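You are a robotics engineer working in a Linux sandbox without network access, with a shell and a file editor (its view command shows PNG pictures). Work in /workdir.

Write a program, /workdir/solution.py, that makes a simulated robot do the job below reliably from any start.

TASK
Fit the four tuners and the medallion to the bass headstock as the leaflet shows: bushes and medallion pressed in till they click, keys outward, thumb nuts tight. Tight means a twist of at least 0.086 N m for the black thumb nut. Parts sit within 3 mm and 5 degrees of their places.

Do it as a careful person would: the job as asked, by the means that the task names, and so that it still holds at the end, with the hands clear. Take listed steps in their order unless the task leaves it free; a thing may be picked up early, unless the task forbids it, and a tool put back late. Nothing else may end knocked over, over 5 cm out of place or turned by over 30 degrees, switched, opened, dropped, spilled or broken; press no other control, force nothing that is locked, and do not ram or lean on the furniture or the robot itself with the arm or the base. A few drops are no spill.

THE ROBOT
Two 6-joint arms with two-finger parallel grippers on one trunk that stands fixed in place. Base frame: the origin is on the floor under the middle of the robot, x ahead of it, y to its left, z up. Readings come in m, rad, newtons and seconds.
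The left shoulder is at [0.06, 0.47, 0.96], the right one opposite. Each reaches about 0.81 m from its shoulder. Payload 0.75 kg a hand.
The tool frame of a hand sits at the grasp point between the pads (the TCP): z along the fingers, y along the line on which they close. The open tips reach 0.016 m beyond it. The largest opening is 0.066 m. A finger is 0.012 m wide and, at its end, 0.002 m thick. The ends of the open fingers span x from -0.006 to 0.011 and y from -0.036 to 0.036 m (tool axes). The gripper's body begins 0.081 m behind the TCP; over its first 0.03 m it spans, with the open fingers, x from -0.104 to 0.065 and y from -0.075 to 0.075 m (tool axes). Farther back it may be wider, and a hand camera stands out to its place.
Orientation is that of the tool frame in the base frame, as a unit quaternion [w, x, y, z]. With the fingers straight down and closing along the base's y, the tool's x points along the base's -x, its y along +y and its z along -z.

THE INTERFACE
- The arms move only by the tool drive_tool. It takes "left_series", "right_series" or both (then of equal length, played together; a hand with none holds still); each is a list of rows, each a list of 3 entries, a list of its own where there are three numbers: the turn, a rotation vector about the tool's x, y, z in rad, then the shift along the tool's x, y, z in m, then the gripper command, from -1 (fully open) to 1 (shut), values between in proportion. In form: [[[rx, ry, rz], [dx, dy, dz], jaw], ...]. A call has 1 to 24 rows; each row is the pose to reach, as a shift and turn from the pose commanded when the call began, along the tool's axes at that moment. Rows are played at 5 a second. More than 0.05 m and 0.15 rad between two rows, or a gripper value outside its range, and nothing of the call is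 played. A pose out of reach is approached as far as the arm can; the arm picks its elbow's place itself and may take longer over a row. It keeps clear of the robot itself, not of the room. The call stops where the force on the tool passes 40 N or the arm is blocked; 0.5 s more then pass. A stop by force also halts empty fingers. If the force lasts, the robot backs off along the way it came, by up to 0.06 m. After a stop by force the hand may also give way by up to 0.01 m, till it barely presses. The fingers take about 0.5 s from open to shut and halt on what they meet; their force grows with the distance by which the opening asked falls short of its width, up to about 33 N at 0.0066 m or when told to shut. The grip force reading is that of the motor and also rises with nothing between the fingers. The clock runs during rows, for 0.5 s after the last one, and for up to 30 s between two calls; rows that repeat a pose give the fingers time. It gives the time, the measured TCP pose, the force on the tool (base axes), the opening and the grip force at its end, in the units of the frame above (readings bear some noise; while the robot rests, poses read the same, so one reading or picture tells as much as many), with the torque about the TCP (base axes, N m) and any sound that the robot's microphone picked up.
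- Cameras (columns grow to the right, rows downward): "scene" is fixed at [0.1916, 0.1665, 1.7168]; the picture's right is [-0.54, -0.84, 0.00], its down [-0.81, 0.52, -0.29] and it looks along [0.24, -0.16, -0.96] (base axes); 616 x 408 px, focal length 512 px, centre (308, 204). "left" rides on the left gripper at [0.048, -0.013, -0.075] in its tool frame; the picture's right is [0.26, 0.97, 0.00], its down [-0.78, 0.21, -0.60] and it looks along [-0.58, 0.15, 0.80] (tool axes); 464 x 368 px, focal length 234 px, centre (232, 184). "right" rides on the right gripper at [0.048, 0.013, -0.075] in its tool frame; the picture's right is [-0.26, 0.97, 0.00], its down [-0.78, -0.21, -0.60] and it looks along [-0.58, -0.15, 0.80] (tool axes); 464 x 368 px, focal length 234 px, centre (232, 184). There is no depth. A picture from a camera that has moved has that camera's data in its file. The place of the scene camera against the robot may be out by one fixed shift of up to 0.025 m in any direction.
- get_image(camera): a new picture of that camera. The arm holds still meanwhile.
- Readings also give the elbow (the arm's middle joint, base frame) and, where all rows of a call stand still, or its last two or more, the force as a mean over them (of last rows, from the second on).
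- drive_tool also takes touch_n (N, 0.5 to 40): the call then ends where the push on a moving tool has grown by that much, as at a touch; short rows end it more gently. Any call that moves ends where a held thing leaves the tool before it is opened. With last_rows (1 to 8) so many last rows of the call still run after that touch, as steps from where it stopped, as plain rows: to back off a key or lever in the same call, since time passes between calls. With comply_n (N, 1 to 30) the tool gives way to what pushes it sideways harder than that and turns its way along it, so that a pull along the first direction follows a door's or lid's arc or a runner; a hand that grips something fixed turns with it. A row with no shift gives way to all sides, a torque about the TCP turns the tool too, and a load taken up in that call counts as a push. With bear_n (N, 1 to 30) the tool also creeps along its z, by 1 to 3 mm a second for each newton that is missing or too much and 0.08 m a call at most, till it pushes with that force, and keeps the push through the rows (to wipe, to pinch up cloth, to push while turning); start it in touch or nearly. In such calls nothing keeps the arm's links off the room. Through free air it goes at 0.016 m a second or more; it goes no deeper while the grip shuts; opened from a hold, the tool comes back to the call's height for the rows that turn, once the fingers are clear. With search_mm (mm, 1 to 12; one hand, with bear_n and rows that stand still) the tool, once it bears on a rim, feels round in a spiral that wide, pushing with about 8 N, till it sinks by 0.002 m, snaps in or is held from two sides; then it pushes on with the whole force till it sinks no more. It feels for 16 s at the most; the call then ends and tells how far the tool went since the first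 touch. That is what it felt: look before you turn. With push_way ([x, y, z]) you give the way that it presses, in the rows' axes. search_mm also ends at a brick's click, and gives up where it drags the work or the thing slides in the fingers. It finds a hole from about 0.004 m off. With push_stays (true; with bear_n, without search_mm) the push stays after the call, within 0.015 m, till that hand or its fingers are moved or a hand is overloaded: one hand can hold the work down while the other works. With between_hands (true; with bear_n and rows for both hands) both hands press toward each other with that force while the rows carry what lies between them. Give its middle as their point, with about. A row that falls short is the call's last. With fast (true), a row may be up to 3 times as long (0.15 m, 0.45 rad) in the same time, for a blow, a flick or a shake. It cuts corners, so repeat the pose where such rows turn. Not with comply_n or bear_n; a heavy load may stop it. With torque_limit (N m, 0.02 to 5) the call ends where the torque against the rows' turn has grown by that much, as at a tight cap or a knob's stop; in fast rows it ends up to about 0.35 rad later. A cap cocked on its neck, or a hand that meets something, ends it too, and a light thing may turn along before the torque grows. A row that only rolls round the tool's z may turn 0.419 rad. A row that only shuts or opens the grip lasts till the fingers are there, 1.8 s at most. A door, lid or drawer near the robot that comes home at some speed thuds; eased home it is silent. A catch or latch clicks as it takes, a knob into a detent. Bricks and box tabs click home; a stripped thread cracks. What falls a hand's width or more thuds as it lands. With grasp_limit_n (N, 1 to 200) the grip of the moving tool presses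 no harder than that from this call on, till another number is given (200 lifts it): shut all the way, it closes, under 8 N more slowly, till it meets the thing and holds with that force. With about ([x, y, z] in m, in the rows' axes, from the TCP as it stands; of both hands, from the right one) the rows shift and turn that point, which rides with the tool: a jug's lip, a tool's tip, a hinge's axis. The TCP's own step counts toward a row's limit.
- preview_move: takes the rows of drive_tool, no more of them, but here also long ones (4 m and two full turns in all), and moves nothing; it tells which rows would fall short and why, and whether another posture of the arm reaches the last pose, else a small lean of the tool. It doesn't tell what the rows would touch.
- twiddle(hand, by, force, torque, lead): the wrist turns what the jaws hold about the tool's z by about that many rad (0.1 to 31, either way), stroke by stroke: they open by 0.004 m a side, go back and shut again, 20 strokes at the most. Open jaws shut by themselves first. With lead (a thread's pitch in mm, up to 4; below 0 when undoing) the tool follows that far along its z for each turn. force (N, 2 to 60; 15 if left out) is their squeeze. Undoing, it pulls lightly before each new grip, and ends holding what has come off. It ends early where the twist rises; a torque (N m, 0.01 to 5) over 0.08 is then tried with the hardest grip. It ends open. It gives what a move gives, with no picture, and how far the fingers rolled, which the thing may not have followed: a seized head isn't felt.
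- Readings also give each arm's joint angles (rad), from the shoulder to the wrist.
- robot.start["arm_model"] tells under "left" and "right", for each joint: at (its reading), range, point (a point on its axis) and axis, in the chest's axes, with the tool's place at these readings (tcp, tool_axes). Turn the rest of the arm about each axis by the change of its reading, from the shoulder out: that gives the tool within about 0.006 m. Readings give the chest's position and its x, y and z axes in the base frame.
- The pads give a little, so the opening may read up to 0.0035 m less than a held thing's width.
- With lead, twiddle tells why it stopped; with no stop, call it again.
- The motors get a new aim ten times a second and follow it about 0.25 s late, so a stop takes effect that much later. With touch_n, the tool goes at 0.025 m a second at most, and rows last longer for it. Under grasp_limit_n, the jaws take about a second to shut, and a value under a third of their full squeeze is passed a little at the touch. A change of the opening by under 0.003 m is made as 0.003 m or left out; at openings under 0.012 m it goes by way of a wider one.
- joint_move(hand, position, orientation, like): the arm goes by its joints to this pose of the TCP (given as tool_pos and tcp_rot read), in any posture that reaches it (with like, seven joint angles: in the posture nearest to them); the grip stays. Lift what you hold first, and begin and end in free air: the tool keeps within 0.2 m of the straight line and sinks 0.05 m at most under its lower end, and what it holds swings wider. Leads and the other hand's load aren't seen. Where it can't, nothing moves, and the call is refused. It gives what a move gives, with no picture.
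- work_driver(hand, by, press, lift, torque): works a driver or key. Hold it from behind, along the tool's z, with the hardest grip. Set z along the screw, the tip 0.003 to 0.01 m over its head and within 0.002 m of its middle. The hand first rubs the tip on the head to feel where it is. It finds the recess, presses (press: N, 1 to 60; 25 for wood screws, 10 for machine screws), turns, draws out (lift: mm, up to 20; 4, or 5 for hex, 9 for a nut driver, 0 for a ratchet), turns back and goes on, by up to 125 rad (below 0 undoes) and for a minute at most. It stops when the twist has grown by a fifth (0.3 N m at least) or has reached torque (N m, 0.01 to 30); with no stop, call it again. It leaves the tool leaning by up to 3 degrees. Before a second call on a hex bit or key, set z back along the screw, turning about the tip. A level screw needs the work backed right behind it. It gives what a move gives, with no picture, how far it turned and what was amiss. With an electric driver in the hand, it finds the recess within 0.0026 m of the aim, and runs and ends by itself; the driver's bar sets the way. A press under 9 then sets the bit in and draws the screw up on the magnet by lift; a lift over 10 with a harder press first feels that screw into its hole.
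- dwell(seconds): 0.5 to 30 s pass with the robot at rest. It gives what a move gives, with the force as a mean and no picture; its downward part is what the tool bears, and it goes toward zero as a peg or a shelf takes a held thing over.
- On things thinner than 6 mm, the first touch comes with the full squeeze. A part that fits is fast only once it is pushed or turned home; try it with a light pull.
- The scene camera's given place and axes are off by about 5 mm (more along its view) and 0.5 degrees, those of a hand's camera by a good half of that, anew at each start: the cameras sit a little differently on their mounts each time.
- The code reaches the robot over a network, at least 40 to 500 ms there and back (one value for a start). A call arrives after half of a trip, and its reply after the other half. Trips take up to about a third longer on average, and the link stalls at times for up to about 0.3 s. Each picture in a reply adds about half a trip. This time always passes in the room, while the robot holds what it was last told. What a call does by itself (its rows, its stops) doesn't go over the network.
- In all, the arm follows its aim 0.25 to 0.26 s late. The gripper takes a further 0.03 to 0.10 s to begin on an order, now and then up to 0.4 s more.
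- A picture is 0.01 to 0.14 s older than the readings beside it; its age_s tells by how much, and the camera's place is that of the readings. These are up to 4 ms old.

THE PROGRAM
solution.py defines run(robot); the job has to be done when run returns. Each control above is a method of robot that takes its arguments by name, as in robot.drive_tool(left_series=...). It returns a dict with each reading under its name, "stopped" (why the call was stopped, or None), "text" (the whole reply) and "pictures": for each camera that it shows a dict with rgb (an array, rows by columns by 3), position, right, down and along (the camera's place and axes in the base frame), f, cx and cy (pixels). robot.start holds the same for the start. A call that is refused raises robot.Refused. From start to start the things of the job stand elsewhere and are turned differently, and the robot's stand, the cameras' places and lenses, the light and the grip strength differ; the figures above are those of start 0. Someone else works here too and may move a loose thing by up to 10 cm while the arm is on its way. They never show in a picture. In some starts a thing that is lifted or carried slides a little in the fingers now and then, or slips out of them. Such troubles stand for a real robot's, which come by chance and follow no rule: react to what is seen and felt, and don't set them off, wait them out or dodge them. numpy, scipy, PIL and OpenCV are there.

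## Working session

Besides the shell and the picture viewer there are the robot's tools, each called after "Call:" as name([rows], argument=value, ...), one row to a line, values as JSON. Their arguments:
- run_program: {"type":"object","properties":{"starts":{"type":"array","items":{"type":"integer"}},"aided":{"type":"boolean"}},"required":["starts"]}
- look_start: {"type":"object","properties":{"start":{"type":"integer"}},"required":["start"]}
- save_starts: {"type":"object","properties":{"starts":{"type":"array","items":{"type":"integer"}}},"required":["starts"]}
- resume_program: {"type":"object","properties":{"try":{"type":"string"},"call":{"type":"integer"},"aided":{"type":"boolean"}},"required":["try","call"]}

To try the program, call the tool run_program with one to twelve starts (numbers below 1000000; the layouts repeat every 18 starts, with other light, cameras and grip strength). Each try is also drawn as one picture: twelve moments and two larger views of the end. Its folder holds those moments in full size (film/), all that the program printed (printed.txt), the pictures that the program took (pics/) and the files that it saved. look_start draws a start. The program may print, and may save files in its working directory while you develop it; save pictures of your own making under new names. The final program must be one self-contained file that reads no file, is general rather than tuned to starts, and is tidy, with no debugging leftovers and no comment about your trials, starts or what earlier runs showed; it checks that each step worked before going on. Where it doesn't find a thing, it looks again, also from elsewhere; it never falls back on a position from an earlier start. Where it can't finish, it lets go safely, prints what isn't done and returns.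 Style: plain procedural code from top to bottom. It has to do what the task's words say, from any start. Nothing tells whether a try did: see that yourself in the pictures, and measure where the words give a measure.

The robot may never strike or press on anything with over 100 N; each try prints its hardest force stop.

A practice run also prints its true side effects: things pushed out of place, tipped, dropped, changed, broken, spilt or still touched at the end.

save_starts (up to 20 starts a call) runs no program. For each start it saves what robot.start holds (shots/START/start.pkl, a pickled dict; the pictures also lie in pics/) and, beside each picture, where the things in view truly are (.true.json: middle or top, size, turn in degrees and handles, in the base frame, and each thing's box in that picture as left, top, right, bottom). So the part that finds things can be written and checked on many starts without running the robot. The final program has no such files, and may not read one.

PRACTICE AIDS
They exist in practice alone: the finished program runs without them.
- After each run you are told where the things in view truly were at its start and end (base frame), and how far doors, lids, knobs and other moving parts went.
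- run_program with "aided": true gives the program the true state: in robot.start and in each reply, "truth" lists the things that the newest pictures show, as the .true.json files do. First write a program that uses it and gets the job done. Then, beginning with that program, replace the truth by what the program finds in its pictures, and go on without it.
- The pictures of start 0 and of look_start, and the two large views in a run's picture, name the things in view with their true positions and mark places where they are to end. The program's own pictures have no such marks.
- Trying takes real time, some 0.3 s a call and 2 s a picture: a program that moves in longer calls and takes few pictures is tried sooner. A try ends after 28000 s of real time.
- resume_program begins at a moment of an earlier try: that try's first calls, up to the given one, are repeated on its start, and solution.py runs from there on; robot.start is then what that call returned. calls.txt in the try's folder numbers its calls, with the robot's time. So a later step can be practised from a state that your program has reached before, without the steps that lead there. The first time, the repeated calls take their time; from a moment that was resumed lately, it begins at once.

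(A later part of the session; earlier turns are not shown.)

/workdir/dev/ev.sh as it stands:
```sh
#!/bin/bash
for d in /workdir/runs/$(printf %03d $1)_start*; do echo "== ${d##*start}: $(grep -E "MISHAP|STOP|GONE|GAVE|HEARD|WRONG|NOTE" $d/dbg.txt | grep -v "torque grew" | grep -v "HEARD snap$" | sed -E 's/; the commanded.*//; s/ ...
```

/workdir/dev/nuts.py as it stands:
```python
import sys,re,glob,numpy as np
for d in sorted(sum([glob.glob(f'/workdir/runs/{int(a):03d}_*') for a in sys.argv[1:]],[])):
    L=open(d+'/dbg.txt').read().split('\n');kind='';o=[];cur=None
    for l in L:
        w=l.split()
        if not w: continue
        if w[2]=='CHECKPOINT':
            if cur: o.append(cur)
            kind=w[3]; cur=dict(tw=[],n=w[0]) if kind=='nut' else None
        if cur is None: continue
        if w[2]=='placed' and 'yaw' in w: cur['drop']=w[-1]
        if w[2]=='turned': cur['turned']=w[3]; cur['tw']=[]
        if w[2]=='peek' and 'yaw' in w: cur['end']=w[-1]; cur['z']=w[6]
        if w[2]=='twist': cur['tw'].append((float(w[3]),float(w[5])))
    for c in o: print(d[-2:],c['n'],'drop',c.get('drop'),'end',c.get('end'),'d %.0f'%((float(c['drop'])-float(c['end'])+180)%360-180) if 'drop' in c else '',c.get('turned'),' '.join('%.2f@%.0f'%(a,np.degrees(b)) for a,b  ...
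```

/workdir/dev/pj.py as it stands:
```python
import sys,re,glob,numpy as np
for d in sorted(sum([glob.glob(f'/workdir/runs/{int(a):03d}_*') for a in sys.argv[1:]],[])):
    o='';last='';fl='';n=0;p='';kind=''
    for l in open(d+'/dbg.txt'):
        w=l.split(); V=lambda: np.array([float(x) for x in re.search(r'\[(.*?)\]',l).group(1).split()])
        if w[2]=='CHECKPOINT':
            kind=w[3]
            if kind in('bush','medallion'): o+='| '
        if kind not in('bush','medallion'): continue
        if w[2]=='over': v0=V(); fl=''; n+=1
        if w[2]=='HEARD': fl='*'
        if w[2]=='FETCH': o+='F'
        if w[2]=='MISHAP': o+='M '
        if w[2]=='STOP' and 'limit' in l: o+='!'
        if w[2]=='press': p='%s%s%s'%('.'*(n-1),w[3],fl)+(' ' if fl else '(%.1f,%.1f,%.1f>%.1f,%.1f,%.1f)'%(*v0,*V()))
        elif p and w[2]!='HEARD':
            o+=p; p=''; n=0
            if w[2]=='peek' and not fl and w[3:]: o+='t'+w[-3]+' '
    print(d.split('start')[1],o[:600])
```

Call:
run_program(starts=[30,31,32,33,34,35,37,38,39,40,41,42], aided=true)

```text
start 30: the program ran to its end; ended at 2711 s after 1763 calls; force stops 1, the hardest at 40 N; side effects: none; picture: runs/063_start30/film.png
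truly, at the start (base frame, m): tuner plate middle [0.451, 0.163, 0.746], turned -77.0 degrees; geared string post middle [0.441, -0.069, 0.769], turned -90.0 degrees; tuner plate middle [0.407, 0.343, 0.746], turned -111.0 degrees; geared string post middle [0.441, -0.123, 0.769], turned -90.0 degrees; tuner plate middle [0.553, 0.22, 0.746], turned -89.0 degrees; geared string post middle [0.441, -0.177, 0.769], turned -90.0 degrees; tuner plate middle [0.67, 0.317, 0.746], turned -89.0 degrees; geared string post middle [0.441, -0.231, 0.769], turned -90.0 degrees; brass bush middle [0.369, 0.166, 0.757], turned -97.0 degrees; black thumb nut middle [0.361, -0.07, 0.766], turned -90.0 degrees; brass bush middle [0.361, 0.13, 0.757], turned -90.0 degrees; black thumb nut middle [0.361, -0.12, 0.766], turned -90.0 degrees; brass bush middle [0.35, 0.094, 0.757], turned -88.0 degrees; black thumb nut middle [0.361, -0.17, 0.766], turned -90.0 degrees; brass bush middle [0.372, 0.048, 0.757], turned -89.0 degrees; black thumb nut middle [0.361, -0.22, 0.766], turned -90.0 degrees
truly, at the end (base frame, m): tuner plate middle [0.578, 0.018, 0.79], turned 89.0 degrees; geared string post middle [0.512, 0.108, 0.772], turned -72.0 degrees; tuner plate middle [0.578, 0.088, 0.79], turned 90.0 degrees; geared string post middle [0.554, 0.088, 0.772], turned -68.0 degrees; tuner plate middle [0.488, 0.109, 0.79], turned -90.0 degrees; geared string post middle [0.512, 0.038, 0.772], turned -83.0 degrees; tuner plate middle [0.488, 0.039, 0.79], turned -90.0 degrees; geared string post middle [0.554, 0.018, 0.772], turned -86.0 degrees; black thumb nut middle [0.554, 0.111, 0.796], turned -63.0 degrees; black thumb nut middle [0.512, 0.085, 0.796], turned -79.0 degrees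; black thumb nut middle [0.554, 0.041, 0.796], turned -67.0 degrees; brass bush middle [0.554, 0.018, 0.78], turned -84.0 degrees; black thumb nut middle [0.512, 0.015, 0.796], turned -99.0 degrees; round blue medallion middle [0.533, -0.024, 0.783], turned -101.0 degrees; cream wound coil middle [0.587, 0.478, 0.746], turned -87.0 degrees; tuner leaflet middle [0.715, -0.049, 0.873], turned -83.0 degrees
All parts are at their seats.

start 31: the program ran to its end; ended at 2205 s after 1504 calls; force stops 0; side effects: none; picture: runs/063_start31/film.png
truly, at the start (base frame, m): tuner plate middle [0.47, 0.202, 0.746], turned -87.0 degrees; geared string post middle [0.441, -0.069, 0.769], turned -90.0 degrees; tuner plate middle [0.452, 0.328, 0.746], turned -127.0 degrees; geared string post middle [0.441, -0.123, 0.769], turned -90.0 degrees; tuner plate middle [0.571, 0.21, 0.746], turned -89.0 degrees; geared string post middle [0.441, -0.177, 0.769], turned -90.0 degrees; tuner plate middle [0.697, 0.293, 0.746], turned -102.0 degrees; geared string post middle [0.441, -0.231, 0.769], turned -90.0 degrees; brass bush middle [0.361, 0.179, 0.757], turned -95.0 degrees; black thumb nut middle [0.361, -0.07, 0.766], turned -90.0 degrees; brass bush middle [0.355, 0.115, 0.757], turned -86.0 degrees; black thumb nut middle [0.361, -0.12, 0.766], turned -90.0 degrees; brass bush middle [0.361, 0.08, 0.757], turned -90.0 degrees; black thumb nut middle [0.361, -0.17, 0.766], turned -90.0 degrees; brass bush middle [0.361, 0.03, 0.757], turned -90.0 degrees; black thumb nut middle [0.361, -0.22, 0.766], turned -90.0 degrees
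truly, at the end (base frame, m): tuner plate middle [0.578, 0.017, 0.79], turned 89.0 degrees; geared string post middle [0.512, 0.108, 0.772], turned -74.0 degrees; tuner plate middle [0.578, 0.087, 0.79], turned 90.0 degrees; geared string post middle [0.554, 0.088, 0.772], turned -74.0 degrees; tuner plate middle [0.487, 0.109, 0.79], turned -89.0 degrees; geared string post middle [0.512, 0.038, 0.772], turned -82.0 degrees; tuner plate middle [0.488, 0.039, 0.79], turned -90.0 degrees; geared string post middle [0.554, 0.018, 0.772], turned -78.0 degrees; black thumb nut middle [0.554, 0.111, 0.796], turned -78.0 degrees; black thumb nut middle [0.512, 0.085, 0.796], turned -64.0 degrees; black thumb nut middle [0.554, 0.041, 0.796], turned -86.0 degrees; brass bush middle [0.554, 0.018, 0.78], turned -79.0 degrees; black thumb nut middle [0.512, 0.015, 0.796], turned -85.0 degrees; round blue medallion middle [0.533, -0.024, 0.783], turned -101.0 degrees; red jumper middle [0.461, 0.484, 0.748], turned -78.0 degrees; steel pole piece middle [0.371, 0.513, 0.755], turned -90.0 degrees
All parts are at their seats.

start 32: the program ran to its end; ended at 2946 s after 2077 calls; force stops 0; side effects: none; picture: runs/063_start32/film.png
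truly, at the start (base frame, m): tuner plate middle [0.461, 0.171, 0.746], turned -117.0 degrees; geared string post middle [0.441, -0.069, 0.769], turned -90.0 degrees; tuner plate middle [0.409, 0.295, 0.746], turned -127.0 degrees; geared string post middle [0.441, -0.123, 0.769], turned -90.0 degrees; tuner plate middle [0.591, 0.203, 0.746], turned -87.0 degrees; geared string post middle [0.441, -0.177, 0.769], turned -90.0 degrees; tuner plate middle [0.697, 0.299, 0.746], turned -47.0 degrees; geared string post middle [0.441, -0.231, 0.769], turned -90.0 degrees; brass bush middle [0.358, 0.165, 0.757], turned -92.0 degrees; black thumb nut middle [0.361, -0.07, 0.766], turned -90.0 degrees; brass bush middle [0.368, 0.115, 0.757], turned -98.0 degrees; black thumb nut middle [0.361, -0.12, 0.766], turned -90.0 degrees; brass bush middle [0.361, 0.08, 0.757], turned -90.0 degrees; black thumb nut middle [0.361, -0.17, 0.766], turned -90.0 degrees; brass bush middle [0.353, 0.016, 0.757], turned -89.0 degrees; black thumb nut middle [0.361, -0.22, 0.766], turned -90.0 degrees
truly, at the end (base frame, m): tuner plate middle [0.578, 0.017, 0.79], turned 90.0 degrees; geared string post middle [0.512, 0.108, 0.772], turned -74.0 degrees; tuner plate middle [0.578, 0.088, 0.79], turned 90.0 degrees; geared string post middle [0.554, 0.088, 0.772], turned -73.0 degrees; tuner plate middle [0.488, 0.109, 0.79], turned -90.0 degrees; geared string post middle [0.512, 0.038, 0.772], turned -80.0 degrees; tuner plate middle [0.488, 0.039, 0.79], turned -90.0 degrees; geared string post middle [0.554, 0.018, 0.772], turned -87.0 degrees; black thumb nut middle [0.554, 0.111, 0.796], turned -75.0 degrees; black thumb nut middle [0.512, 0.085, 0.796], turned -64.0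 degrees; black thumb nut middle [0.554, 0.041, 0.796], turned -78.0 degrees; brass bush middle [0.554, 0.018, 0.78], turned -67.0 degrees; black thumb nut middle [0.512, 0.015, 0.796], turned -82.0 degrees; round blue medallion middle [0.533, -0.024, 0.783], turned -102.0 degrees; red jumper middle [0.461, 0.484, 0.748], turned -78.0 degrees; steel pole piece middle [0.371, 0.513, 0.755], turned -90.0 degrees
Trouble with a bush: the left hand is not where it was sent
A bush stands at its seat, but was not heard to click.
Trouble with a plate: stopped in row 5 (left hand): the held thing left the tool; the commanded pose is now the measured one
All parts are at their seats.

start 33: the program ran to its end; ended at 2325 s after 1556 calls; force stops 5, the hardest at 88 N; side effects: none; picture: runs/063_start33/film.png
truly, at the start (base frame, m): tuner plate middle [0.445, 0.088, 0.746], turned -90.0 degrees; geared string post middle [0.441, -0.069, 0.769], turned -90.0 degrees; tuner plate middle [0.428, 0.304, 0.746], turned -120.0 degrees; geared string post middle [0.441, -0.123, 0.769], turned -90.0 degrees; tuner plate middle [0.512, 0.196, 0.746], turned -84.0 degrees; geared string post middle [0.441, -0.177, 0.769], turned -90.0 degrees; tuner plate middle [0.56, 0.351, 0.746], turned -87.0 degrees; geared string post middle [0.441, -0.231, 0.769], turned -90.0 degrees; brass bush middle [0.371, 0.166, 0.757], turned -93.0 degrees; black thumb nut middle [0.361, -0.07, 0.766], turned -90.0 degrees; brass bush middle [0.352, 0.116, 0.757], turned -87.0 degrees; black thumb nut middle [0.361, -0.12, 0.766], turned -90.0 degrees; brass bush middle [0.361, 0.08, 0.757], turned -90.0 degrees; black thumb nut middle [0.361, -0.17, 0.766], turned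 -90.0 degrees; brass bush middle [0.361, 0.03, 0.757], turned -90.0 degrees; black thumb nut middle [0.361, -0.22, 0.766], turned -90.0 degrees
truly, at the end (base frame, m): tuner plate middle [0.487, 0.038, 0.79], turned -87.0 degrees; geared string post middle [0.441, -0.069, 0.769], turned -90.0 degrees; tuner plate middle [0.579, 0.087, 0.79], turned 90.0 degrees; geared string post middle [0.441, -0.123, 0.769], turned -90.0 degrees; tuner plate middle [0.523, 0.08, 0.795], turned -108.0 degrees; geared string post middle [0.441, -0.177, 0.769], turned -90.0 degrees; tuner plate middle [0.578, 0.018, 0.79], turned 90.0 degrees; geared string post middle [0.441, -0.231, 0.769], turned -90.0 degrees; brass bush middle [0.512, 0.108, 0.78], turned -90.0 degrees; black thumb nut middle [0.554, 0.111, 0.796], turned -97.0 degrees; brass bush middle [0.554, 0.088, 0.78], turned -75.0 degrees; black thumb nut middle [0.361, -0.12, 0.766], turned -90.0 degrees; brass bush middle [0.512, 0.038, 0.78], turned -82.0 degrees; black thumb nut middle [0.361, -0.17, 0.766], turned -90.0 degrees; brass bush middle [0.554, 0.018, 0.78], turned -81.0 degrees; black thumb nut middle [0.361, -0.22, 0.766], turned -90.0 degrees
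Trouble with a plate: stopped in row 4 (left hand): the held thing left the tool; the commanded pose is now the measured one
Trouble with a plate: stopped in row 6 (left hand): the force on the tool passed its limit at 48 N (the readings are from after the stop); the commanded pose is now the measured one
Trouble with a nut: stopped in row 5 (left hand): the force on the tool passed its limit at 40 N (the readings are from after the stop); the commanded pose is now the measured one
Trouble with a nut: the left hand is not where it was sent
Trouble with a nut: the nut is not on its stud
Trouble with a nut: the left hand is not where it was sent
Trouble with a nut: the left hand is not where it was sent
Trouble with a nut: the left hand is not where it was sent
Trouble with a nut: the left hand is not where it was sent
Trouble with a nut: the nut is not on its stud
Trouble with a nut: the left hand is not where it was sent
Trouble with a nut: the left hand is not where it was sent
Trouble with a nut: the nut is not on its stud
Trouble with a nut: the left hand is not where it was sent
Trouble with a nut: the left hand is not where it was sent
Stopped: a nut could not be fitted. Not fitted: nut, nut, nut, nut, post, post, post, post, medallion.

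start 34: the program ran to its end; ended at 2460 s after 1633 calls; force stops 1, the hardest at 40 N; side effects: none; picture: runs/063_start34/film.png
truly, at the start (base frame, m): tuner plate middle [0.45, 0.182, 0.746], turned -67.0 degrees; geared string post middle [0.441, -0.069, 0.769], turned -90.0 degrees; tuner plate middle [0.414, 0.327, 0.746], turned -74.0 degrees; geared string post middle [0.441, -0.123, 0.769], turned -90.0 degrees; tuner plate middle [0.579, 0.196, 0.746], turned -77.0 degrees; geared string post middle [0.441, -0.177, 0.769], turned -90.0 degrees; tuner plate middle [0.578, 0.319, 0.746], turned -84.0 degrees; geared string post middle [0.441, -0.231, 0.769], turned -90.0 degrees; brass bush middle [0.354, 0.166, 0.757], turned -99.0 degrees; black thumb nut middle [0.361, -0.07, 0.766], turned -90.0 degrees; brass bush middle [0.361, 0.13, 0.757], turned -90.0 degrees; black thumb nut middle [0.361, -0.12, 0.766], turned -90.0 degrees; brass bush middle [0.361, 0.08, 0.757], turned -90.0 degrees; black thumb nut middle [0.361, -0.17, 0.766], turned -90.0 degrees; brass bush middle [0.368, 0.015, 0.757], turned -90.0 degrees; black thumb nut middle [0.361, -0.22, 0.766], turned -90.0 degrees
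truly, at the end (base frame, m): tuner plate middle [0.578, 0.018, 0.79], turned 90.0 degrees; geared string post middle [0.512, 0.108, 0.772], turned -72.0 degrees; tuner plate middle [0.579, 0.088, 0.79], turned 90.0 degrees; geared string post middle [0.554, 0.088, 0.772], turned -56.0 degrees; tuner plate middle [0.487, 0.039, 0.79], turned -89.0 degrees; geared string post middle [0.512, 0.038, 0.772], turned -83.0 degrees; tuner plate middle [0.487, 0.109, 0.79], turned -90.0 degrees; geared string post middle [0.554, 0.018, 0.772], turned -104.0 degrees; black thumb nut middle [0.554, 0.111, 0.796], turned -78.0 degrees; black thumb nut middle [0.512, 0.085, 0.796], turned -67.0 degrees; black thumb nut middle [0.554, 0.041, 0.796], turned -82.0 degrees; brass bush middle [0.554, 0.018, 0.78], turned -82.0 degrees; black thumb nut middle [0.512, 0.015, 0.796], turned -78.0 degrees; round blue medallion middle [0.533, -0.024, 0.783], turned -101.0 degrees; red jumper middle [0.461, 0.484, 0.748], turned -78.0 degrees; steel pole piece middle [0.371, 0.513, 0.755], turned -90.0 degrees
Trouble with a nut: stopped in row 3 (right hand): the force on the tool passed its limit at 40 N (the readings are from after the stop); the commanded pose is now the measured one
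Trouble with a nut: the left hand is not where it was sent
All parts are at their seats.

start 35: the program ran to its end; ended at 3674 s after 1943 calls; force stops 0; side effects: none; picture: runs/063_start35/film.png
truly, at the start (base frame, m): tuner plate middle [0.469, 0.221, 0.746], turned -76.0 degrees; geared string post middle [0.441, -0.069, 0.769], turned -90.0 degrees; tuner plate middle [0.468, 0.348, 0.746], turned -73.0 degrees; geared string post middle [0.441, -0.123, 0.769], turned -90.0 degrees; tuner plate middle [0.581, 0.216, 0.746], turned -95.0 degrees; geared string post middle [0.441, -0.177, 0.769], turned -90.0 degrees; tuner plate middle [0.704, 0.24, 0.746], turned -69.0 degrees; geared string post middle [0.441, -0.231, 0.769], turned -90.0 degrees; brass bush middle [0.365, 0.165, 0.757], turned -96.0 degrees; black thumb nut middle [0.361, -0.07, 0.766], turned -90.0 degrees; brass bush middle [0.361, 0.13, 0.757], turned -90.0 degrees; black thumb nut middle [0.361, -0.12, 0.766], turned -90.0 degrees; brass bush middle [0.361, 0.08, 0.757], turned -90.0 degrees; black thumb nut middle [0.361, -0.17, 0.766], turned -90.0 degrees; brass bush middle [0.361, 0.03, 0.757], turned -90.0 degrees; black thumb nut middle [0.361, -0.22, 0.766], turned -90.0 degrees
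truly, at the end (base frame, m): tuner plate middle [0.578, 0.017, 0.79], turned 91.0 degrees; geared string post middle [0.512, 0.108, 0.772], turned -73.0 degrees; tuner plate middle [0.578, 0.088, 0.79], turned 90.0 degrees; geared string post middle [0.554, 0.088, 0.772], turned -68.0 degrees; tuner plate middle [0.487, 0.109, 0.79], turned -90.0 degrees; geared string post middle [0.512, 0.038, 0.772], turned -80.0 degrees; tuner plate middle [0.487, 0.039, 0.79], turned -89.0 degrees; geared string post middle [0.554, 0.018, 0.772], turned -78.0 degrees; black thumb nut middle [0.554, 0.111, 0.796], turned -85.0 degrees; black thumb nut middle [0.512, 0.085, 0.796], turned -74.0 degrees; black thumb nut middle [0.554, 0.041, 0.796], turned -133.0 degrees; brass bush middle [0.554, 0.018, 0.78], turned -85.0 degrees; black thumb nut middle [0.512, 0.015, 0.796], turned -82.0 degrees; red jumper middle [0.461, 0.484, 0.748], turned -78.0 degrees; black wound coil middle [0.527, 0.478, 0.746], turned -94.0 degrees; cream wound coil middle [0.587, 0.478, 0.746], turned -87.0 degrees
Trouble with a plate: no loose plate is to be seen
Trouble with a plate: no loose plate is to be seen
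Trouble with a plate: no loose plate is to be seen
All parts are at their seats.

start 37: the program ran to its end; ended at 2561 s after 1716 calls; force stops 0; side effects: none; picture: runs/063_start37/film.png
truly, at the start (base frame, m): tuner plate middle [0.461, 0.142, 0.746], turned -88.0 degrees; geared string post middle [0.441, -0.069, 0.769], turned -90.0 degrees; tuner plate middle [0.433, 0.295, 0.746], turned -68.0 degrees; geared string post middle [0.441, -0.123, 0.769], turned -90.0 degrees; tuner plate middle [0.568, 0.176, 0.746], turned -80.0 degrees; geared string post middle [0.441, -0.177, 0.769], turned -90.0 degrees; tuner plate middle [0.571, 0.329, 0.746], turned -76.0 degrees; geared string post middle [0.441, -0.231, 0.769], turned -90.0 degrees; brass bush middle [0.361, 0.18, 0.757], turned -91.0 degrees; black thumb nut middle [0.361, -0.07, 0.766], turned -90.0 degrees; brass bush middle [0.361, 0.13, 0.757], turned -90.0 degrees; black thumb nut middle [0.361, -0.12, 0.766], turned -90.0 degrees; brass bush middle [0.35, 0.097, 0.757], turned -88.0 degrees; black thumb nut middle [0.361, -0.17, 0.766], turned -90.0 degrees; brass bush middle [0.361, 0.03, 0.757], turned -90.0 degrees; black thumb nut middle [0.361, -0.22, 0.766], turned -90.0 degrees
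truly, at the end (base frame, m): tuner plate middle [0.578, 0.017, 0.79], turned 89.0 degrees; geared string post middle [0.512, 0.108, 0.772], turned -68.0 degrees; tuner plate middle [0.577, 0.087, 0.79], turned 90.0 degrees; geared string post middle [0.554, 0.088, 0.772], turned -69.0 degrees; tuner plate middle [0.488, 0.039, 0.79], turned -90.0 degrees; geared string post middle [0.512, 0.038, 0.772], turned -82.0 degrees; tuner plate middle [0.488, 0.108, 0.79], turned -89.0 degrees; geared string post middle [0.554, 0.018, 0.772], turned -75.0 degrees; black thumb nut middle [0.554, 0.111, 0.796], turned -78.0 degrees; black thumb nut middle [0.512, 0.085, 0.796], turned -76.0 degrees; black thumb nut middle [0.554, 0.041, 0.796], turned -66.0 degrees; brass bush middle [0.554, 0.018, 0.78], turned -84.0 degrees; black thumb nut middle [0.512, 0.015, 0.796], turned -108.0 degrees; round blue medallion middle [0.533, -0.024, 0.783], turned -102.0 degrees; red jumper middle [0.461, 0.484, 0.748], turned -78.0 degrees; steel pole piece middle [0.371, 0.513, 0.755], turned -90.0 degrees
All parts are at their seats.

start 38: the program ran to its end; ended at 1327 s after 889 calls; force stops 8, the hardest at 40 N; side effects: none; picture: runs/063_start38/film.png
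truly, at the start (base frame, m): tuner plate middle [0.46, 0.117, 0.746], turned -120.0 degrees; geared string post middle [0.441, -0.069, 0.769], turned -90.0 degrees; tuner plate middle [0.453, 0.282, 0.746], turned -59.0 degrees; geared string post middle [0.441, -0.123, 0.769], turned -90.0 degrees; tuner plate middle [0.574, 0.203, 0.746], turned -89.0 degrees; geared string post middle [0.441, -0.177, 0.769], turned -90.0 degrees; tuner plate middle [0.614, 0.334, 0.746], turned -62.0 degrees; geared string post middle [0.441, -0.231, 0.769], turned -90.0 degrees; brass bush middle [0.361, 0.18, 0.757], turned -90.0 degrees; black thumb nut middle [0.361, -0.07, 0.766], turned -90.0 degrees; brass bush middle [0.354, 0.115, 0.757], turned -93.0 degrees; black thumb nut middle [0.361, -0.12, 0.766], turned -90.0 degrees; brass bush middle [0.361, 0.08, 0.757], turned -90.0 degrees; black thumb nut middle [0.361, -0.17, 0.766], turned -90.0 degrees; brass bush middle [0.361, 0.03, 0.757], turned -90.0 degrees; black thumb nut middle [0.361, -0.22, 0.766], turned -90.0 degrees
truly, at the end (base frame, m): tuner plate middle [0.465, 0.285, 0.746], turned -162.0 degrees; geared string post middle [0.441, -0.069, 0.769], turned -90.0 degrees; tuner plate middle [0.578, 0.087, 0.79], turned 90.0 degrees; geared string post middle [0.441, -0.123, 0.769], turned -90.0 degrees; tuner plate middle [0.574, 0.203, 0.746], turned -89.0 degrees; geared string post middle [0.441, -0.177, 0.769], turned -90.0 degrees; tuner plate middle [0.614, 0.334, 0.746], turned -62.0 degrees; geared string post middle [0.441, -0.231, 0.769], turned -90.0 degrees; brass bush middle [0.512, 0.108, 0.78], turned -83.0 degrees; black thumb nut middle [0.361, -0.07, 0.766], turned -90.0 degrees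; brass bush middle [0.554, 0.088, 0.78], turned -87.0 degrees; black thumb nut middle [0.361, -0.12, 0.766], turned -90.0 degrees; brass bush middle [0.512, 0.038, 0.78], turned -81.0 degrees; black thumb nut middle [0.361, -0.17, 0.766], turned -90.0 degrees; brass bush middle [0.554, 0.018, 0.78], turned -79.0 degrees; black thumb nut middle [0.361, -0.22, 0.766], turned -90.0 degrees
Trouble with a plate: the plate is not in the fingers
Trouble with a plate: the plate is not in the fingers
Trouble with a plate: the plate is not in the fingers
Trouble with a plate: the plate is not in the fingers
Trouble with a plate: the left hand is not where it was sent
Trouble with a plate: stopped in row 4 (left hand): the force on the tool passed its limit at 40 N (the readings are from after the stop); the commanded pose is now the measured one
Trouble with a plate: stopped in row 5 (left hand): the force on the tool passed its limit at 40 N (the readings are from after the stop); the commanded pose is now the measured one
Trouble with a plate: stopped in row 5 (left hand): the force on the tool passed its limit at 40 N (the readings are from after the stop); the commanded pose is now the measured one
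Trouble with a plate: the left hand is not where it was sent
Trouble with a plate: stopped in row 5 (left hand): the force on the tool passed its limit at 40 N (the readings are from after the stop); the commanded pose is now the measured one
Trouble with a plate: stopped in row 5 (left hand): the force on the tool passed its limit at 40 N (the readings are from after the stop); the commanded pose is now the measured one
Trouble with a plate: stopped in row 5 (left hand): the force on the tool passed its limit at 40 N (the readings are from after the stop); the commanded pose is now the measured one
Trouble with a plate: stopped in row 5 (left hand): the force on the tool passed its limit at 40 N (the readings are from after the stop); the commanded pose is now the measured one
Trouble with a plate: stopped in row 5 (left hand): the force on the tool passed its limit at 40 N (the readings are from after the stop); the commanded pose is now the measured one
Stopped: a plate could not be fitted. Not fitted: plate, plate, plate, nut, nut, nut, nut, post, post, post, post, medallion.

start 39: the program ran to its end; ended at 3818 s after 2171 calls; force stops 2, the hardest at 90 N; side effects: none; picture: runs/063_start39/film.png
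truly, at the start (base frame, m): tuner plate middle [0.456, 0.178, 0.746], turned -79.0 degrees; geared string post middle [0.441, -0.069, 0.769], turned -90.0 degrees; tuner plate middle [0.464, 0.287, 0.746], turned -81.0 degrees; geared string post middle [0.441, -0.123, 0.769], turned -90.0 degrees; tuner plate middle [0.58, 0.207, 0.746], turned -89.0 degrees; geared string post middle [0.441, -0.177, 0.769], turned -90.0 degrees; tuner plate middle [0.685, 0.312, 0.746], turned -72.0 degrees; geared string post middle [0.441, -0.231, 0.769], turned -90.0 degrees; brass bush middle [0.354, 0.195, 0.757], turned -90.0 degrees; black thumb nut middle [0.361, -0.07, 0.766], turned -90.0 degrees; brass bush middle [0.358, 0.155, 0.757], turned -105.0 degrees; black thumb nut middle [0.361, -0.12, 0.766], turned -90.0 degrees; brass bush middle [0.363, 0.112, 0.757], turned -89.0 degrees; black thumb nut middle [0.361, -0.17, 0.766], turned -90.0 degrees; brass bush middle [0.355, 0.048, 0.757], turned -86.0 degrees; black thumb nut middle [0.361, -0.22, 0.766], turned -90.0 degrees
truly, at the end (base frame, m): tuner plate middle [0.578, 0.017, 0.79], turned 89.0 degrees; geared string post middle [0.441, -0.069, 0.769], turned -90.0 degrees; tuner plate middle [0.578, 0.087, 0.79], turned 90.0 degrees; geared string post middle [0.441, -0.123, 0.769], turned -90.0 degrees; tuner plate middle [0.487, 0.108, 0.79], turned -89.0 degrees; geared string post middle [0.441, -0.177, 0.769], turned -90.0 degrees; tuner plate middle [0.487, 0.036, 0.79], turned -85.0 degrees; geared string post middle [0.441, -0.231, 0.769], turned -90.0 degrees; brass bush middle [0.512, 0.108, 0.78], turned -94.0 degrees; black thumb nut middle [0.554, 0.111, 0.796], turned -63.0 degrees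; brass bush middle [0.554, 0.088, 0.781], turned -89.0 degrees; black thumb nut middle [0.512, 0.085, 0.796], turned -94.0 degrees; brass bush middle [0.512, 0.038, 0.78], turned -86.0 degrees; black thumb nut middle [0.554, 0.041, 0.796], turned -73.0 degrees; brass bush middle [0.554, 0.018, 0.78], turned -71.0 degrees; black thumb nut middle [0.361, -0.22, 0.766], turned -90.0 degrees
Trouble with a nut: the left hand is not where it was sent
Trouble with a nut: the left hand is not where it was sent
Trouble with a nut: the left hand is not where it was sent
Trouble with a nut: the left hand is not where it was sent
Trouble with a nut: stopped in row 5 (left hand): the arm was blocked (hand on something outside); the commanded pose is now the measured one
Trouble with a nut: the left hand is not where it was sent
Trouble with a nut: the left hand is not where it was sent
Trouble with a nut: stopped in row 8 (left hand): the arm was blocked (hand on something outside); the commanded pose is now the measured one
Trouble with a nut: the left hand is not where it was sent
Trouble with a nut: the left hand is not where it was sent
Trouble with a nut: the nut is not on its stud
Trouble with a nut: the nut is not on its stud
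Trouble with a nut: the left hand is not where it was sent
Stopped: a nut could not be fitted. Not fitted: nut, nut, post, post, post, post, medallion.

start 40: the program ran to its end; ended at 2434 s after 1566 calls; force stops 0; side effects: none; picture: runs/063_start40/film.png
truly, at the start (base frame, m): tuner plate middle [0.46, 0.17, 0.746], turned -61.0 degrees; geared string post middle [0.441, -0.069, 0.769], turned -90.0 degrees; tuner plate middle [0.473, 0.305, 0.746], turned -94.0 degrees; geared string post middle [0.441, -0.123, 0.769], turned -90.0 degrees; tuner plate middle [0.576, 0.202, 0.746], turned -76.0 degrees; geared string post middle [0.441, -0.177, 0.769], turned -90.0 degrees; tuner plate middle [0.614, 0.349, 0.746], turned -57.0 degrees; geared string post middle [0.441, -0.231, 0.769], turned -90.0 degrees; brass bush middle [0.349, 0.189, 0.757], turned -89.0 degrees; black thumb nut middle [0.361, -0.07, 0.766], turned -90.0 degrees; brass bush middle [0.361, 0.13, 0.757], turned -90.0 degrees; black thumb nut middle [0.361, -0.12, 0.766], turned -90.0 degrees; brass bush middle [0.365, 0.096, 0.757], turned -93.0 degrees; black thumb nut middle [0.361, -0.17, 0.766], turned -90.0 degrees; brass bush middle [0.361, 0.03, 0.757], turned -90.0 degrees; black thumb nut middle [0.361, -0.22, 0.766], turned -90.0 degrees
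truly, at the end (base frame, m): tuner plate middle [0.578, 0.017, 0.79], turned 89.0 degrees; geared string post middle [0.512, 0.108, 0.772], turned -62.0 degrees; tuner plate middle [0.578, 0.087, 0.79], turned 90.0 degrees; geared string post middle [0.554, 0.088, 0.772], turned -69.0 degrees; tuner plate middle [0.488, 0.038, 0.79], turned -90.0 degrees; geared string post middle [0.512, 0.038, 0.772], turned -84.0 degrees; tuner plate middle [0.487, 0.108, 0.79], turned -89.0 degrees; geared string post middle [0.554, 0.018, 0.772], turned -79.0 degrees; black thumb nut middle [0.554, 0.111, 0.796], turned -70.0 degrees; black thumb nut middle [0.512, 0.085, 0.796], turned -62.0 degrees; black thumb nut middle [0.554, 0.041, 0.796], turned -91.0 degrees; brass bush middle [0.554, 0.018, 0.78], turned -78.0 degrees; black thumb nut middle [0.512, 0.015, 0.796], turned -83.0 degrees; black wound coil middle [0.527, 0.478, 0.746], turned -94.0 degrees; cream wound coil middle [0.587, 0.478, 0.746], turned -87.0 degrees
All parts are at their seats.

start 41: the program ran to its end; ended at 2101 s after 1437 calls; force stops 0; side effects: none; picture: runs/063_start41/film.png
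truly, at the start (base frame, m): tuner plate middle [0.449, 0.16, 0.746], turned -105.0 degrees; geared string post middle [0.441, -0.069, 0.769], turned -90.0 degrees; tuner plate middle [0.371, 0.328, 0.746], turned -75.0 degrees; geared string post middle [0.441, -0.123, 0.769], turned -90.0 degrees; tuner plate middle [0.567, 0.216, 0.746], turned -83.0 degrees; geared string post middle [0.441, -0.177, 0.769], turned -90.0 degrees; tuner plate middle [0.503, 0.332, 0.746], turned -78.0 degrees; geared string post middle [0.441, -0.231, 0.769], turned -90.0 degrees; brass bush middle [0.361, 0.18, 0.757], turned -90.0 degrees; black thumb nut middle [0.361, -0.07, 0.766], turned -90.0 degrees; brass bush middle [0.361, 0.13, 0.757], turned -90.0 degrees; black thumb nut middle [0.361, -0.12, 0.766], turned -90.0 degrees; brass bush middle [0.361, 0.08, 0.757], turned -90.0 degrees; black thumb nut middle [0.361, -0.17, 0.766], turned -90.0 degrees; brass bush middle [0.361, 0.03, 0.757], turned -90.0 degrees; black thumb nut middle [0.361, -0.22, 0.766], turned -90.0 degrees
truly, at the end (base frame, m): tuner plate middle [0.488, 0.109, 0.79], turned -90.0 degrees; geared string post middle [0.512, 0.108, 0.772], turned -80.0 degrees; tuner plate middle [0.578, 0.088, 0.79], turned 90.0 degrees; geared string post middle [0.554, 0.088, 0.772], turned -66.0 degrees; tuner plate middle [0.487, 0.039, 0.79], turned -90.0 degrees; geared string post middle [0.512, 0.038, 0.772], turned -79.0 degrees; tuner plate middle [0.578, 0.017, 0.79], turned 91.0 degrees; geared string post middle [0.554, 0.018, 0.772], turned -83.0 degrees; black thumb nut middle [0.554, 0.111, 0.796], turned -74.0 degrees; black thumb nut middle [0.512, 0.085, 0.796], turned -74.0 degrees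; black thumb nut middle [0.554, 0.041, 0.796], turned -84.0 degrees; brass bush middle [0.554, 0.018, 0.78], turned -77.0 degrees; black thumb nut middle [0.512, 0.015, 0.796], turned -79.0 degrees
All parts are at their seats.

start 42: the program ran to its end; ended at 2555 s after 1977 calls; force stops 0; side effects: none; picture: runs/063_start42/film.png
truly, at the start (base frame, m): tuner plate middle [0.462, 0.142, 0.746], turned -95.0 degrees; geared string post middle [0.441, -0.069, 0.769], turned -90.0 degrees; tuner plate middle [0.449, 0.309, 0.746], turned -96.0 degrees; geared string post middle [0.441, -0.123, 0.769], turned -90.0 degrees; tuner plate middle [0.578, 0.178, 0.746], turned -77.0 degrees; geared string post middle [0.441, -0.177, 0.769], turned -90.0 degrees; tuner plate middle [0.561, 0.315, 0.746], turned -62.0 degrees; geared string post middle [0.441, -0.231, 0.769], turned -90.0 degrees; brass bush middle [0.352, 0.163, 0.757], turned -88.0 degrees; black thumb nut middle [0.361, -0.07, 0.766], turned -90.0 degrees; brass bush middle [0.362, 0.129, 0.757], turned -84.0 degrees; black thumb nut middle [0.361, -0.12, 0.766], turned -90.0 degrees; brass bush middle [0.361, 0.08, 0.757], turned -90.0 degrees; black thumb nut middle [0.361, -0.17, 0.766], turned -90.0 degrees; brass bush middle [0.361, 0.03, 0.757], turned -90.0 degrees; black thumb nut middle [0.361, -0.22, 0.766], turned -90.0 degrees
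truly, at the end (base frame, m): tuner plate middle [0.578, 0.018, 0.79], turned 90.0 degrees; geared string post middle [0.441, -0.069, 0.769], turned -90.0 degrees; tuner plate middle [0.578, 0.088, 0.79], turned 90.0 degrees; geared string post middle [0.441, -0.123, 0.769], turned -90.0 degrees; tuner plate middle [0.487, 0.039, 0.79], turned -90.0 degrees; geared string post middle [0.441, -0.177, 0.769], turned -90.0 degrees; tuner plate middle [0.487, 0.109, 0.79], turned -90.0 degrees; geared string post middle [0.441, -0.231, 0.769], turned -90.0 degrees; brass bush middle [0.512, 0.108, 0.78], turned -81.0 degrees; black thumb nut middle [0.554, 0.111, 0.796], turned -79.0 degrees; brass bush middle [0.554, 0.088, 0.78], turned -77.0 degrees; black thumb nut middle [0.512, 0.085, 0.796], turned -77.0 degrees; brass bush middle [0.512, 0.038, 0.78], turned -82.0 degrees; black thumb nut middle [0.554, 0.041, 0.796], turned -77.0 degrees; brass bush middle [0.554, 0.018, 0.78], turned -83.0 degrees; black thumb nut middle [0.409, -0.17, 0.748], turned -25.0 degrees
Trouble with a nut: stopped in row 11 (right hand): the held thing left the tool; the commanded pose is now the measured one
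Trouble with a nut: no loose nut is to be seen
Trouble with a nut: no loose nut is to be seen
Trouble with a nut: no loose nut is to be seen
Trouble with a nut: no loose nut is to be seen
Trouble with a nut: no loose nut is to be seen
Trouble with a nut: no loose nut is to be seen
Trouble with a nut: no loose nut is to be seen
Trouble with a nut: no loose nut is to be seen
Trouble with a nut: no loose nut is to be seen
Trouble with a nut: no loose nut is to be seen
Trouble with a nut: no loose nut is to be seen
Trouble with a nut: no loose nut is to be seen
Trouble with a nut: no loose nut is to be seen
Stopped: a nut could not be fitted. Not fitted: nut, post, post, post, post, medallion.
```

```bash
cd /workdir; dev/ev.sh 63 12; python dev/pj.py 63 | cut -c1-300; python dev/nuts.py 63; tail -qn1 runs/063*/printed.txt
```

```text
== 30: 562 STOP row 2 (left): 40 N |
== 31: 
== 32: 613 NOTE tilted [-2.47 2.39 1.21]|857 MISHAP the left hand is not where it was sent|1199 STOP row 5 (left): left the tool|
== 33: 414 STOP row 4 (left): left the tool|530 STOP row 6 (left): 48 N |576 NOTE tilted [-2.93 2.73 -1.42]|734 STOP row 10 (left): 88 N |737 STOP row 5 (left): 40 N |787 STOP row 18 (left): left the tool|796 STOP row 12 (left): left the tool|801 MISHAP the left hand is not where it was sent|842 STOP row 17 (left): left the tool|896 MISHAP the nut is not on its stud|953 STOP row 8 (left): left the tool|988 STOP row 24 (left): 62 N |
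== 34: 184 NOTE tilted [ 1.91 -2.49 -0.09]|656 NOTE askew|662 STOP row 3 (right): 40 N |1000 MISHAP the left hand is not where it was sent|1061 STOP row 18 (left): left the tool|1084 STOP row 18 (left): left the tool|
== 35: 769 MISHAP no loose plate is to be seen|849 MISHAP no loose plate is to be seen|928 MISHAP no loose plate is to be seen|
== 37: 
== 38: 492 MISHAP the plate is not in the fingers|530 MISHAP the plate is not in the fingers|568 MISHAP the plate is not in the fingers|606 MISHAP the plate is not in the fingers|635 MISHAP the left hand is not where it was sent|663 STOP row 4 (left): 40 N |691 STOP row 5 (left): 40 N |719 STOP row 5 (left): 40 N |746 MISHAP the left hand is not where it was sent|774 STOP row 5 (left): 40 N |802 STOP row 5 (left): 40 N |830 STOP row 5 (left): 40 N |
== 39: 597 NOTE askew|1194 STOP row 22 (left): left the tool|1199 MISHAP the left hand is not where it was sent|1269 STOP row 18 (left): left the tool|1280 STOP row 18 (left): left the tool|1289 STOP row 18 (left): left the tool|1294 MISHAP the left hand is not where it was sent|1336 STOP row 23 (left): left the tool|1351 STOP row 24 (left): left the tool|1361 STOP row 14 (left): left the tool|1371 STOP row 15 (left): left the tool|1380 STOP row 7 (left): left the tool|
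== 40: 1496 HEARD pop|
== 41: 
== 42: 928 STOP row 11 (right): left the tool|936 NOTE askew|943 NOTE square False|1008 MISHAP no loose nut is to be seen|1015 NOTE askew|1022 NOTE square False|1087 MISHAP no loose nut is to be seen|1094 NOTE askew|1101 NOTE square False|1166 MISHAP no loose nut is to be seen|1173 NOTE askew|1182 NOTE square False|
30 | F....8* | F11(-0.3,-0.1,0.8>0.5,0.0,-1.0)t0 8(-0.6,0.2,0.8>-0.4,0.1,-0.9)t1 ....14* | F11(0.6,-0.0,0.6>0.2,0.0,-1.1)t1 11(-0.6,0.1,0.8>0.1,0.3,-1.1)t2 ....8(-0.3,-0.2,0.7>-0.0,-0.0,-1.0)t0 11* | F5(-0.0,0.2,1.1>-0.1,-0.0,-0.8)t0 5(-0.4,0.4,1.9>-1.6,3.2,-5.8)t6 !5* | F17* 
31 | F8(-0.5,0.2,-0.6>0.2,-0.5,-1.2)t4 14* | F.8(0.3,0.4,0.1>0.9,0.5,-1.0)t1 14* | F..5* | F.8* | F8* 
32 | F11(-0.0,-0.3,0.0>0.1,-0.3,-1.0)t0 5(0.0,-0.3,0.3>-0.2,-0.0,-0.7)t0 .14(0.2,-0.1,0.1>-0.3,0.4,-1.8)t3 14(0.2,-0.0,0.1>0.1,-0.4,-1.2)t0 .....14* | F..8* | F5(-0.0,-0.4,0.4>-0.5,-0.4,-1.0)t3 ...8(-0.6,0.1,0.7>0.6,-0.4,-1.1)t1 ..5(-0.0,0.4,4.1>-2.2,-0.0,-4.2)t2 5(-0.3,-0.1,1.2>0.9,-0.2,-1.0)t0 ..8
33 | F8* | F8(-0.6,0.0,1.4>0.1,0.1,-1.0)t1 5(0.5,-0.0,0.5>0.4,-0.5,-0.8)t2 11* | F14* | F11* 
34 | F.17* | FF5(-0.1,0.0,0.7>-0.3,-0.2,-1.3)t0 .5(-0.5,0.4,6.3>-1.9,-0.3,-6.6)t0 .11* | F11* | F..20(0.2,-0.3,-1.3>-1.3,-0.3,-0.5)t0 | F8* 
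35 | F11* | F.8(0.4,0.0,-0.5>-0.6,-1.8,-2.0)t6 11* | F11* | F..11* | F11* 
37 | F....5(-0.2,0.0,0.9>-0.5,0.4,-1.2)t5 ....8* | F.5(-0.1,-0.0,1.8>0.1,0.1,-1.5)t1 ..5(-0.2,0.3,0.7>0.5,0.0,-0.8)t0 5(1.0,-0.2,0.1>-0.6,-2.7,-2.6)t9 .11* | F....5(-0.3,-0.3,0.9>-1.1,-0.1,-1.0)t3 8(0.6,-0.3,0.6>-0.0,0.1,-0.9)t3 23* | F14(0.1,-0.4,0.6>-3.0,-3.9,-4.4)t0 20* | F14* 
38 | F..5(-0.0,0.2,-0.0>-1.9,-1.2,-2.7)t7 ..11(-0.3,0.3,0.1>-0.2,1.1,-1.4)t6 17* | F14* | F..11* | F14* 
39 | F..........5(0.5,-0.4,1.5>-0.1,0.1,-1.0)t6 .5(0.4,0.1,1.2>1.0,0.1,-0.9)t2 8* | F.....11(0.3,-0.4,1.7>-0.4,0.0,-1.3)t6 ....17* | F8* | F11* 
40 | F..17* | F17* | F..14(-0.1,-0.3,0.9>-0.7,0.3,-1.4)t6 5(0.2,-0.3,0.6>-2.0,-0.2,-3.3)t4 ..11(0.2,-0.5,1.3>0.1,-0.0,-1.2)t5 ..8(-0.4,0.0,1.1>-0.3,0.0,-1.0)t1 .23* | F11* | F14* 
41 | F.11* | F..11* | F.14* | F8* | F14* 
42 | F8* | F11* | F11* | F11* 
30 800 drop -65.0 end -63.0 d -2 36.8 0.17@8 0.13@9 0.20@10 0.15@11 0.24@12 0.22@12 0.18@13
30 948 drop -67.0 end -79.0 d 12 37.0 0.13@15 0.15@16 0.18@18 0.16@19 0.17@19 0.17@20 0.24@21
30 1091 drop -62.0 end -67.0 d 5 37.0 0.15@5 0.15@6 0.22@8 0.15@8 0.14@9 0.22@10 0.22@11
30 1223 drop -82.0 end -99.0 d 17 38.2 0.20@0 0.16@1 0.17@2 0.19@3 0.22@4
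31 649 drop -63.0 end -78.0 d 15 36.8 0.14@18 0.16@19 0.16@20 0.16@21 0.18@23 0.19@24 0.18@25
31 802 drop -67.0 end -64.0 d -3 36.4 0.18@2 0.14@3 0.22@4 0.15@5 0.22@6 0.15@6 0.24@7
31 930 drop -87.0 end -86.0 d -1 37.0 0.11@0 0.17@1 0.17@3 0.18@4 0.20@5 0.19@5
31 1066 drop -83.0 end -85.0 d 2 37.0 0.14@19 0.18@20 0.15@21 0.23@22 0.16@23 0.24@23 0.24@24
32 1254 drop -64.0 end -75.0 d 11 37.0 0.15@16 0.14@17 0.19@18 0.16@19 0.20@20 0.19@21 0.16@22
32 1394 drop -65.0 end -64.0 d -1 37.0 0.15@0 0.18@1 0.21@2 0.17@3 0.18@4 0.17@5
32 1522 drop -62.0 end -78.0 d 16 37.0 0.11@14 0.16@15 0.14@16 0.18@18 0.19@19 0.22@20 0.16@20
32 1669 drop -83.0 end -82.0 d -1 37.0 0.07@13 0.19@14 0.12@15 0.16@16 0.11@18 0.21@19 0.18@20
34 620 drop -65.0 end -78.0 d 13 37.0 0.16@19 0.19@21 0.14@22 0.19@22 0.19@23 0.14@24 0.21@25
34 784 drop -67.0 end -67.0 d 0 36.8 0.20@9 0.15@10 0.14@11 0.22@12 0.22@13 0.18@13 0.25@13
34 929 drop 41.0 end -82.0 d 123 33.8 0.11@10 0.06@11 0.11@13 0.10@15 0.11@16 0.12@18 0.18@20
34 1124 drop -82.0 end -78.0 d -4 37.0 0.15@8 0.15@9 0.18@11 0.17@12 0.23@12 0.16@13 0.17@14
35 1050 drop -65.0 end -85.0 d 20 37.0 0.20@0 0.13@1 0.19@2 0.19@3 0.15@3 0.19@4 0.20@5
35 1186 drop -64.0 end -74.0 d 10 36.7 0.10@10 0.19@11 0.17@12 0.19@13 0.12@14 0.20@15 0.25@16
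35 1330 drop -120.0 end -133.0 d 13 37.0 0.09@2 0.18@3 0.10@5 0.17@6 0.16@7 0.19@8 0.23@9
35 1465 drop -82.0 end -82.0 d 0 37.0 0.21@16 0.13@17 0.22@17 0.15@18 0.23@19 0.15@20 0.24@21
37 793 drop -63.0 end -78.0 d 15 36.8 0.14@18 0.19@19 0.16@20 0.17@21 0.18@22 0.15@23 0.17@24
37 960 drop -66.0 end -76.0 d 10 36.8 0.15@11 0.16@12 0.11@14 0.19@15 0.21@16 0.21@16 0.20@17
37 1100 drop -63.0 end -66.0 d 3 37.0 0.17@3 0.16@4 0.16@5 0.19@7 0.20@8 0.14@8 0.16@9
37 1277 drop -82.0 end -108.0 d 26 37.0 0.10@12 0.20@13 0.13@14 0.23@15 0.24@16 0.15@16 0.23@17
39 792 drop -62.0 end -63.0 d 1 36.6 0.16@4 0.15@5 0.15@6 0.16@8 0.18@9 0.19@10 0.16@10
39 937 drop -66.0 end -94.0 d 28 38.2 0.19@0 0.20@1 0.21@1 0.18@2 0.20@2
40 682 drop -56.0 end -70.0 d 14 37.0 0.15@12 0.18@13 0.18@14 0.15@15 0.19@16 0.18@17 0.18@18
40 834 drop -63.0 end -62.0 d -1 37.0 0.15@1 0.18@2 0.13@3 0.15@4 0.20@5 0.17@6 0.16@6
40 972 drop -64.0 end -91.0 d 27 37.0 0.12@1 0.18@3 0.11@4 0.18@6 0.17@7 0.19@8 0.19@9
40 1098 drop -83.0 end -83.0 d 0 38.2 0.16@14 0.17@16 0.19@17 0.17@18 0.14@19 0.14@20 0.18@21
41 537 drop -65.0 end -74.0 d 9 37.0 0.06@10 0.10@12 0.12@14 0.11@15 0.15@17 0.13@18 0.17@19
41 683 drop -61.0 end -74.0 d 13 37.0 0.05@8 0.17@10 0.16@11 0.17@12 0.15@13 0.20@14 0.20@15
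41 869 drop -86.0 end -84.0 d -2 37.0 0.04@15 0.06@18 0.11@19 0.11@21 0.19@23 0.14@24 0.23@25
41 1020 drop -81.0 end -79.0 d -2 37.0 0.12@8 0.11@10 0.15@11 0.17@13 0.16@14 0.16@15 0.24@16
42 487 drop -65.0 end -79.0 d 14 36.9 0.12@21 0.18@22 0.15@23 0.21@24 0.15@25 0.14@25 0.22@27
42 624 drop -67.0 end -77.0 d 10 36.8 0.12@13 0.15@15 0.17@16 0.18@17 0.19@18 0.18@19 0.17@20
42 763 drop -63.0 end -77.0 d 14 37.0 0.14@15 0.22@16 0.12@17 0.21@18 0.14@19 0.23@20 0.23@21
All parts are at their seats.
All parts are at their seats.
All parts are at their seats.
Stopped: a nut could not be fitted. Not fitted: nut, nut, nut, nut, post, post, post, post, medallion.
All parts are at their seats.
All parts are at their seats.
All parts are at their seats.
Stopped: a plate could not be fitted. Not fitted: plate, plate, plate, nut, nut, nut, nut, post, post, post, post, medallion.
Stopped: a nut could not be fitted. Not fitted: nut, nut, post, post, post, post, medallion.
All parts are at their seats.
All parts are at their seats.
Stopped: a nut could not be fitted. Not fitted: nut, post, post, post, post, medallion.
```

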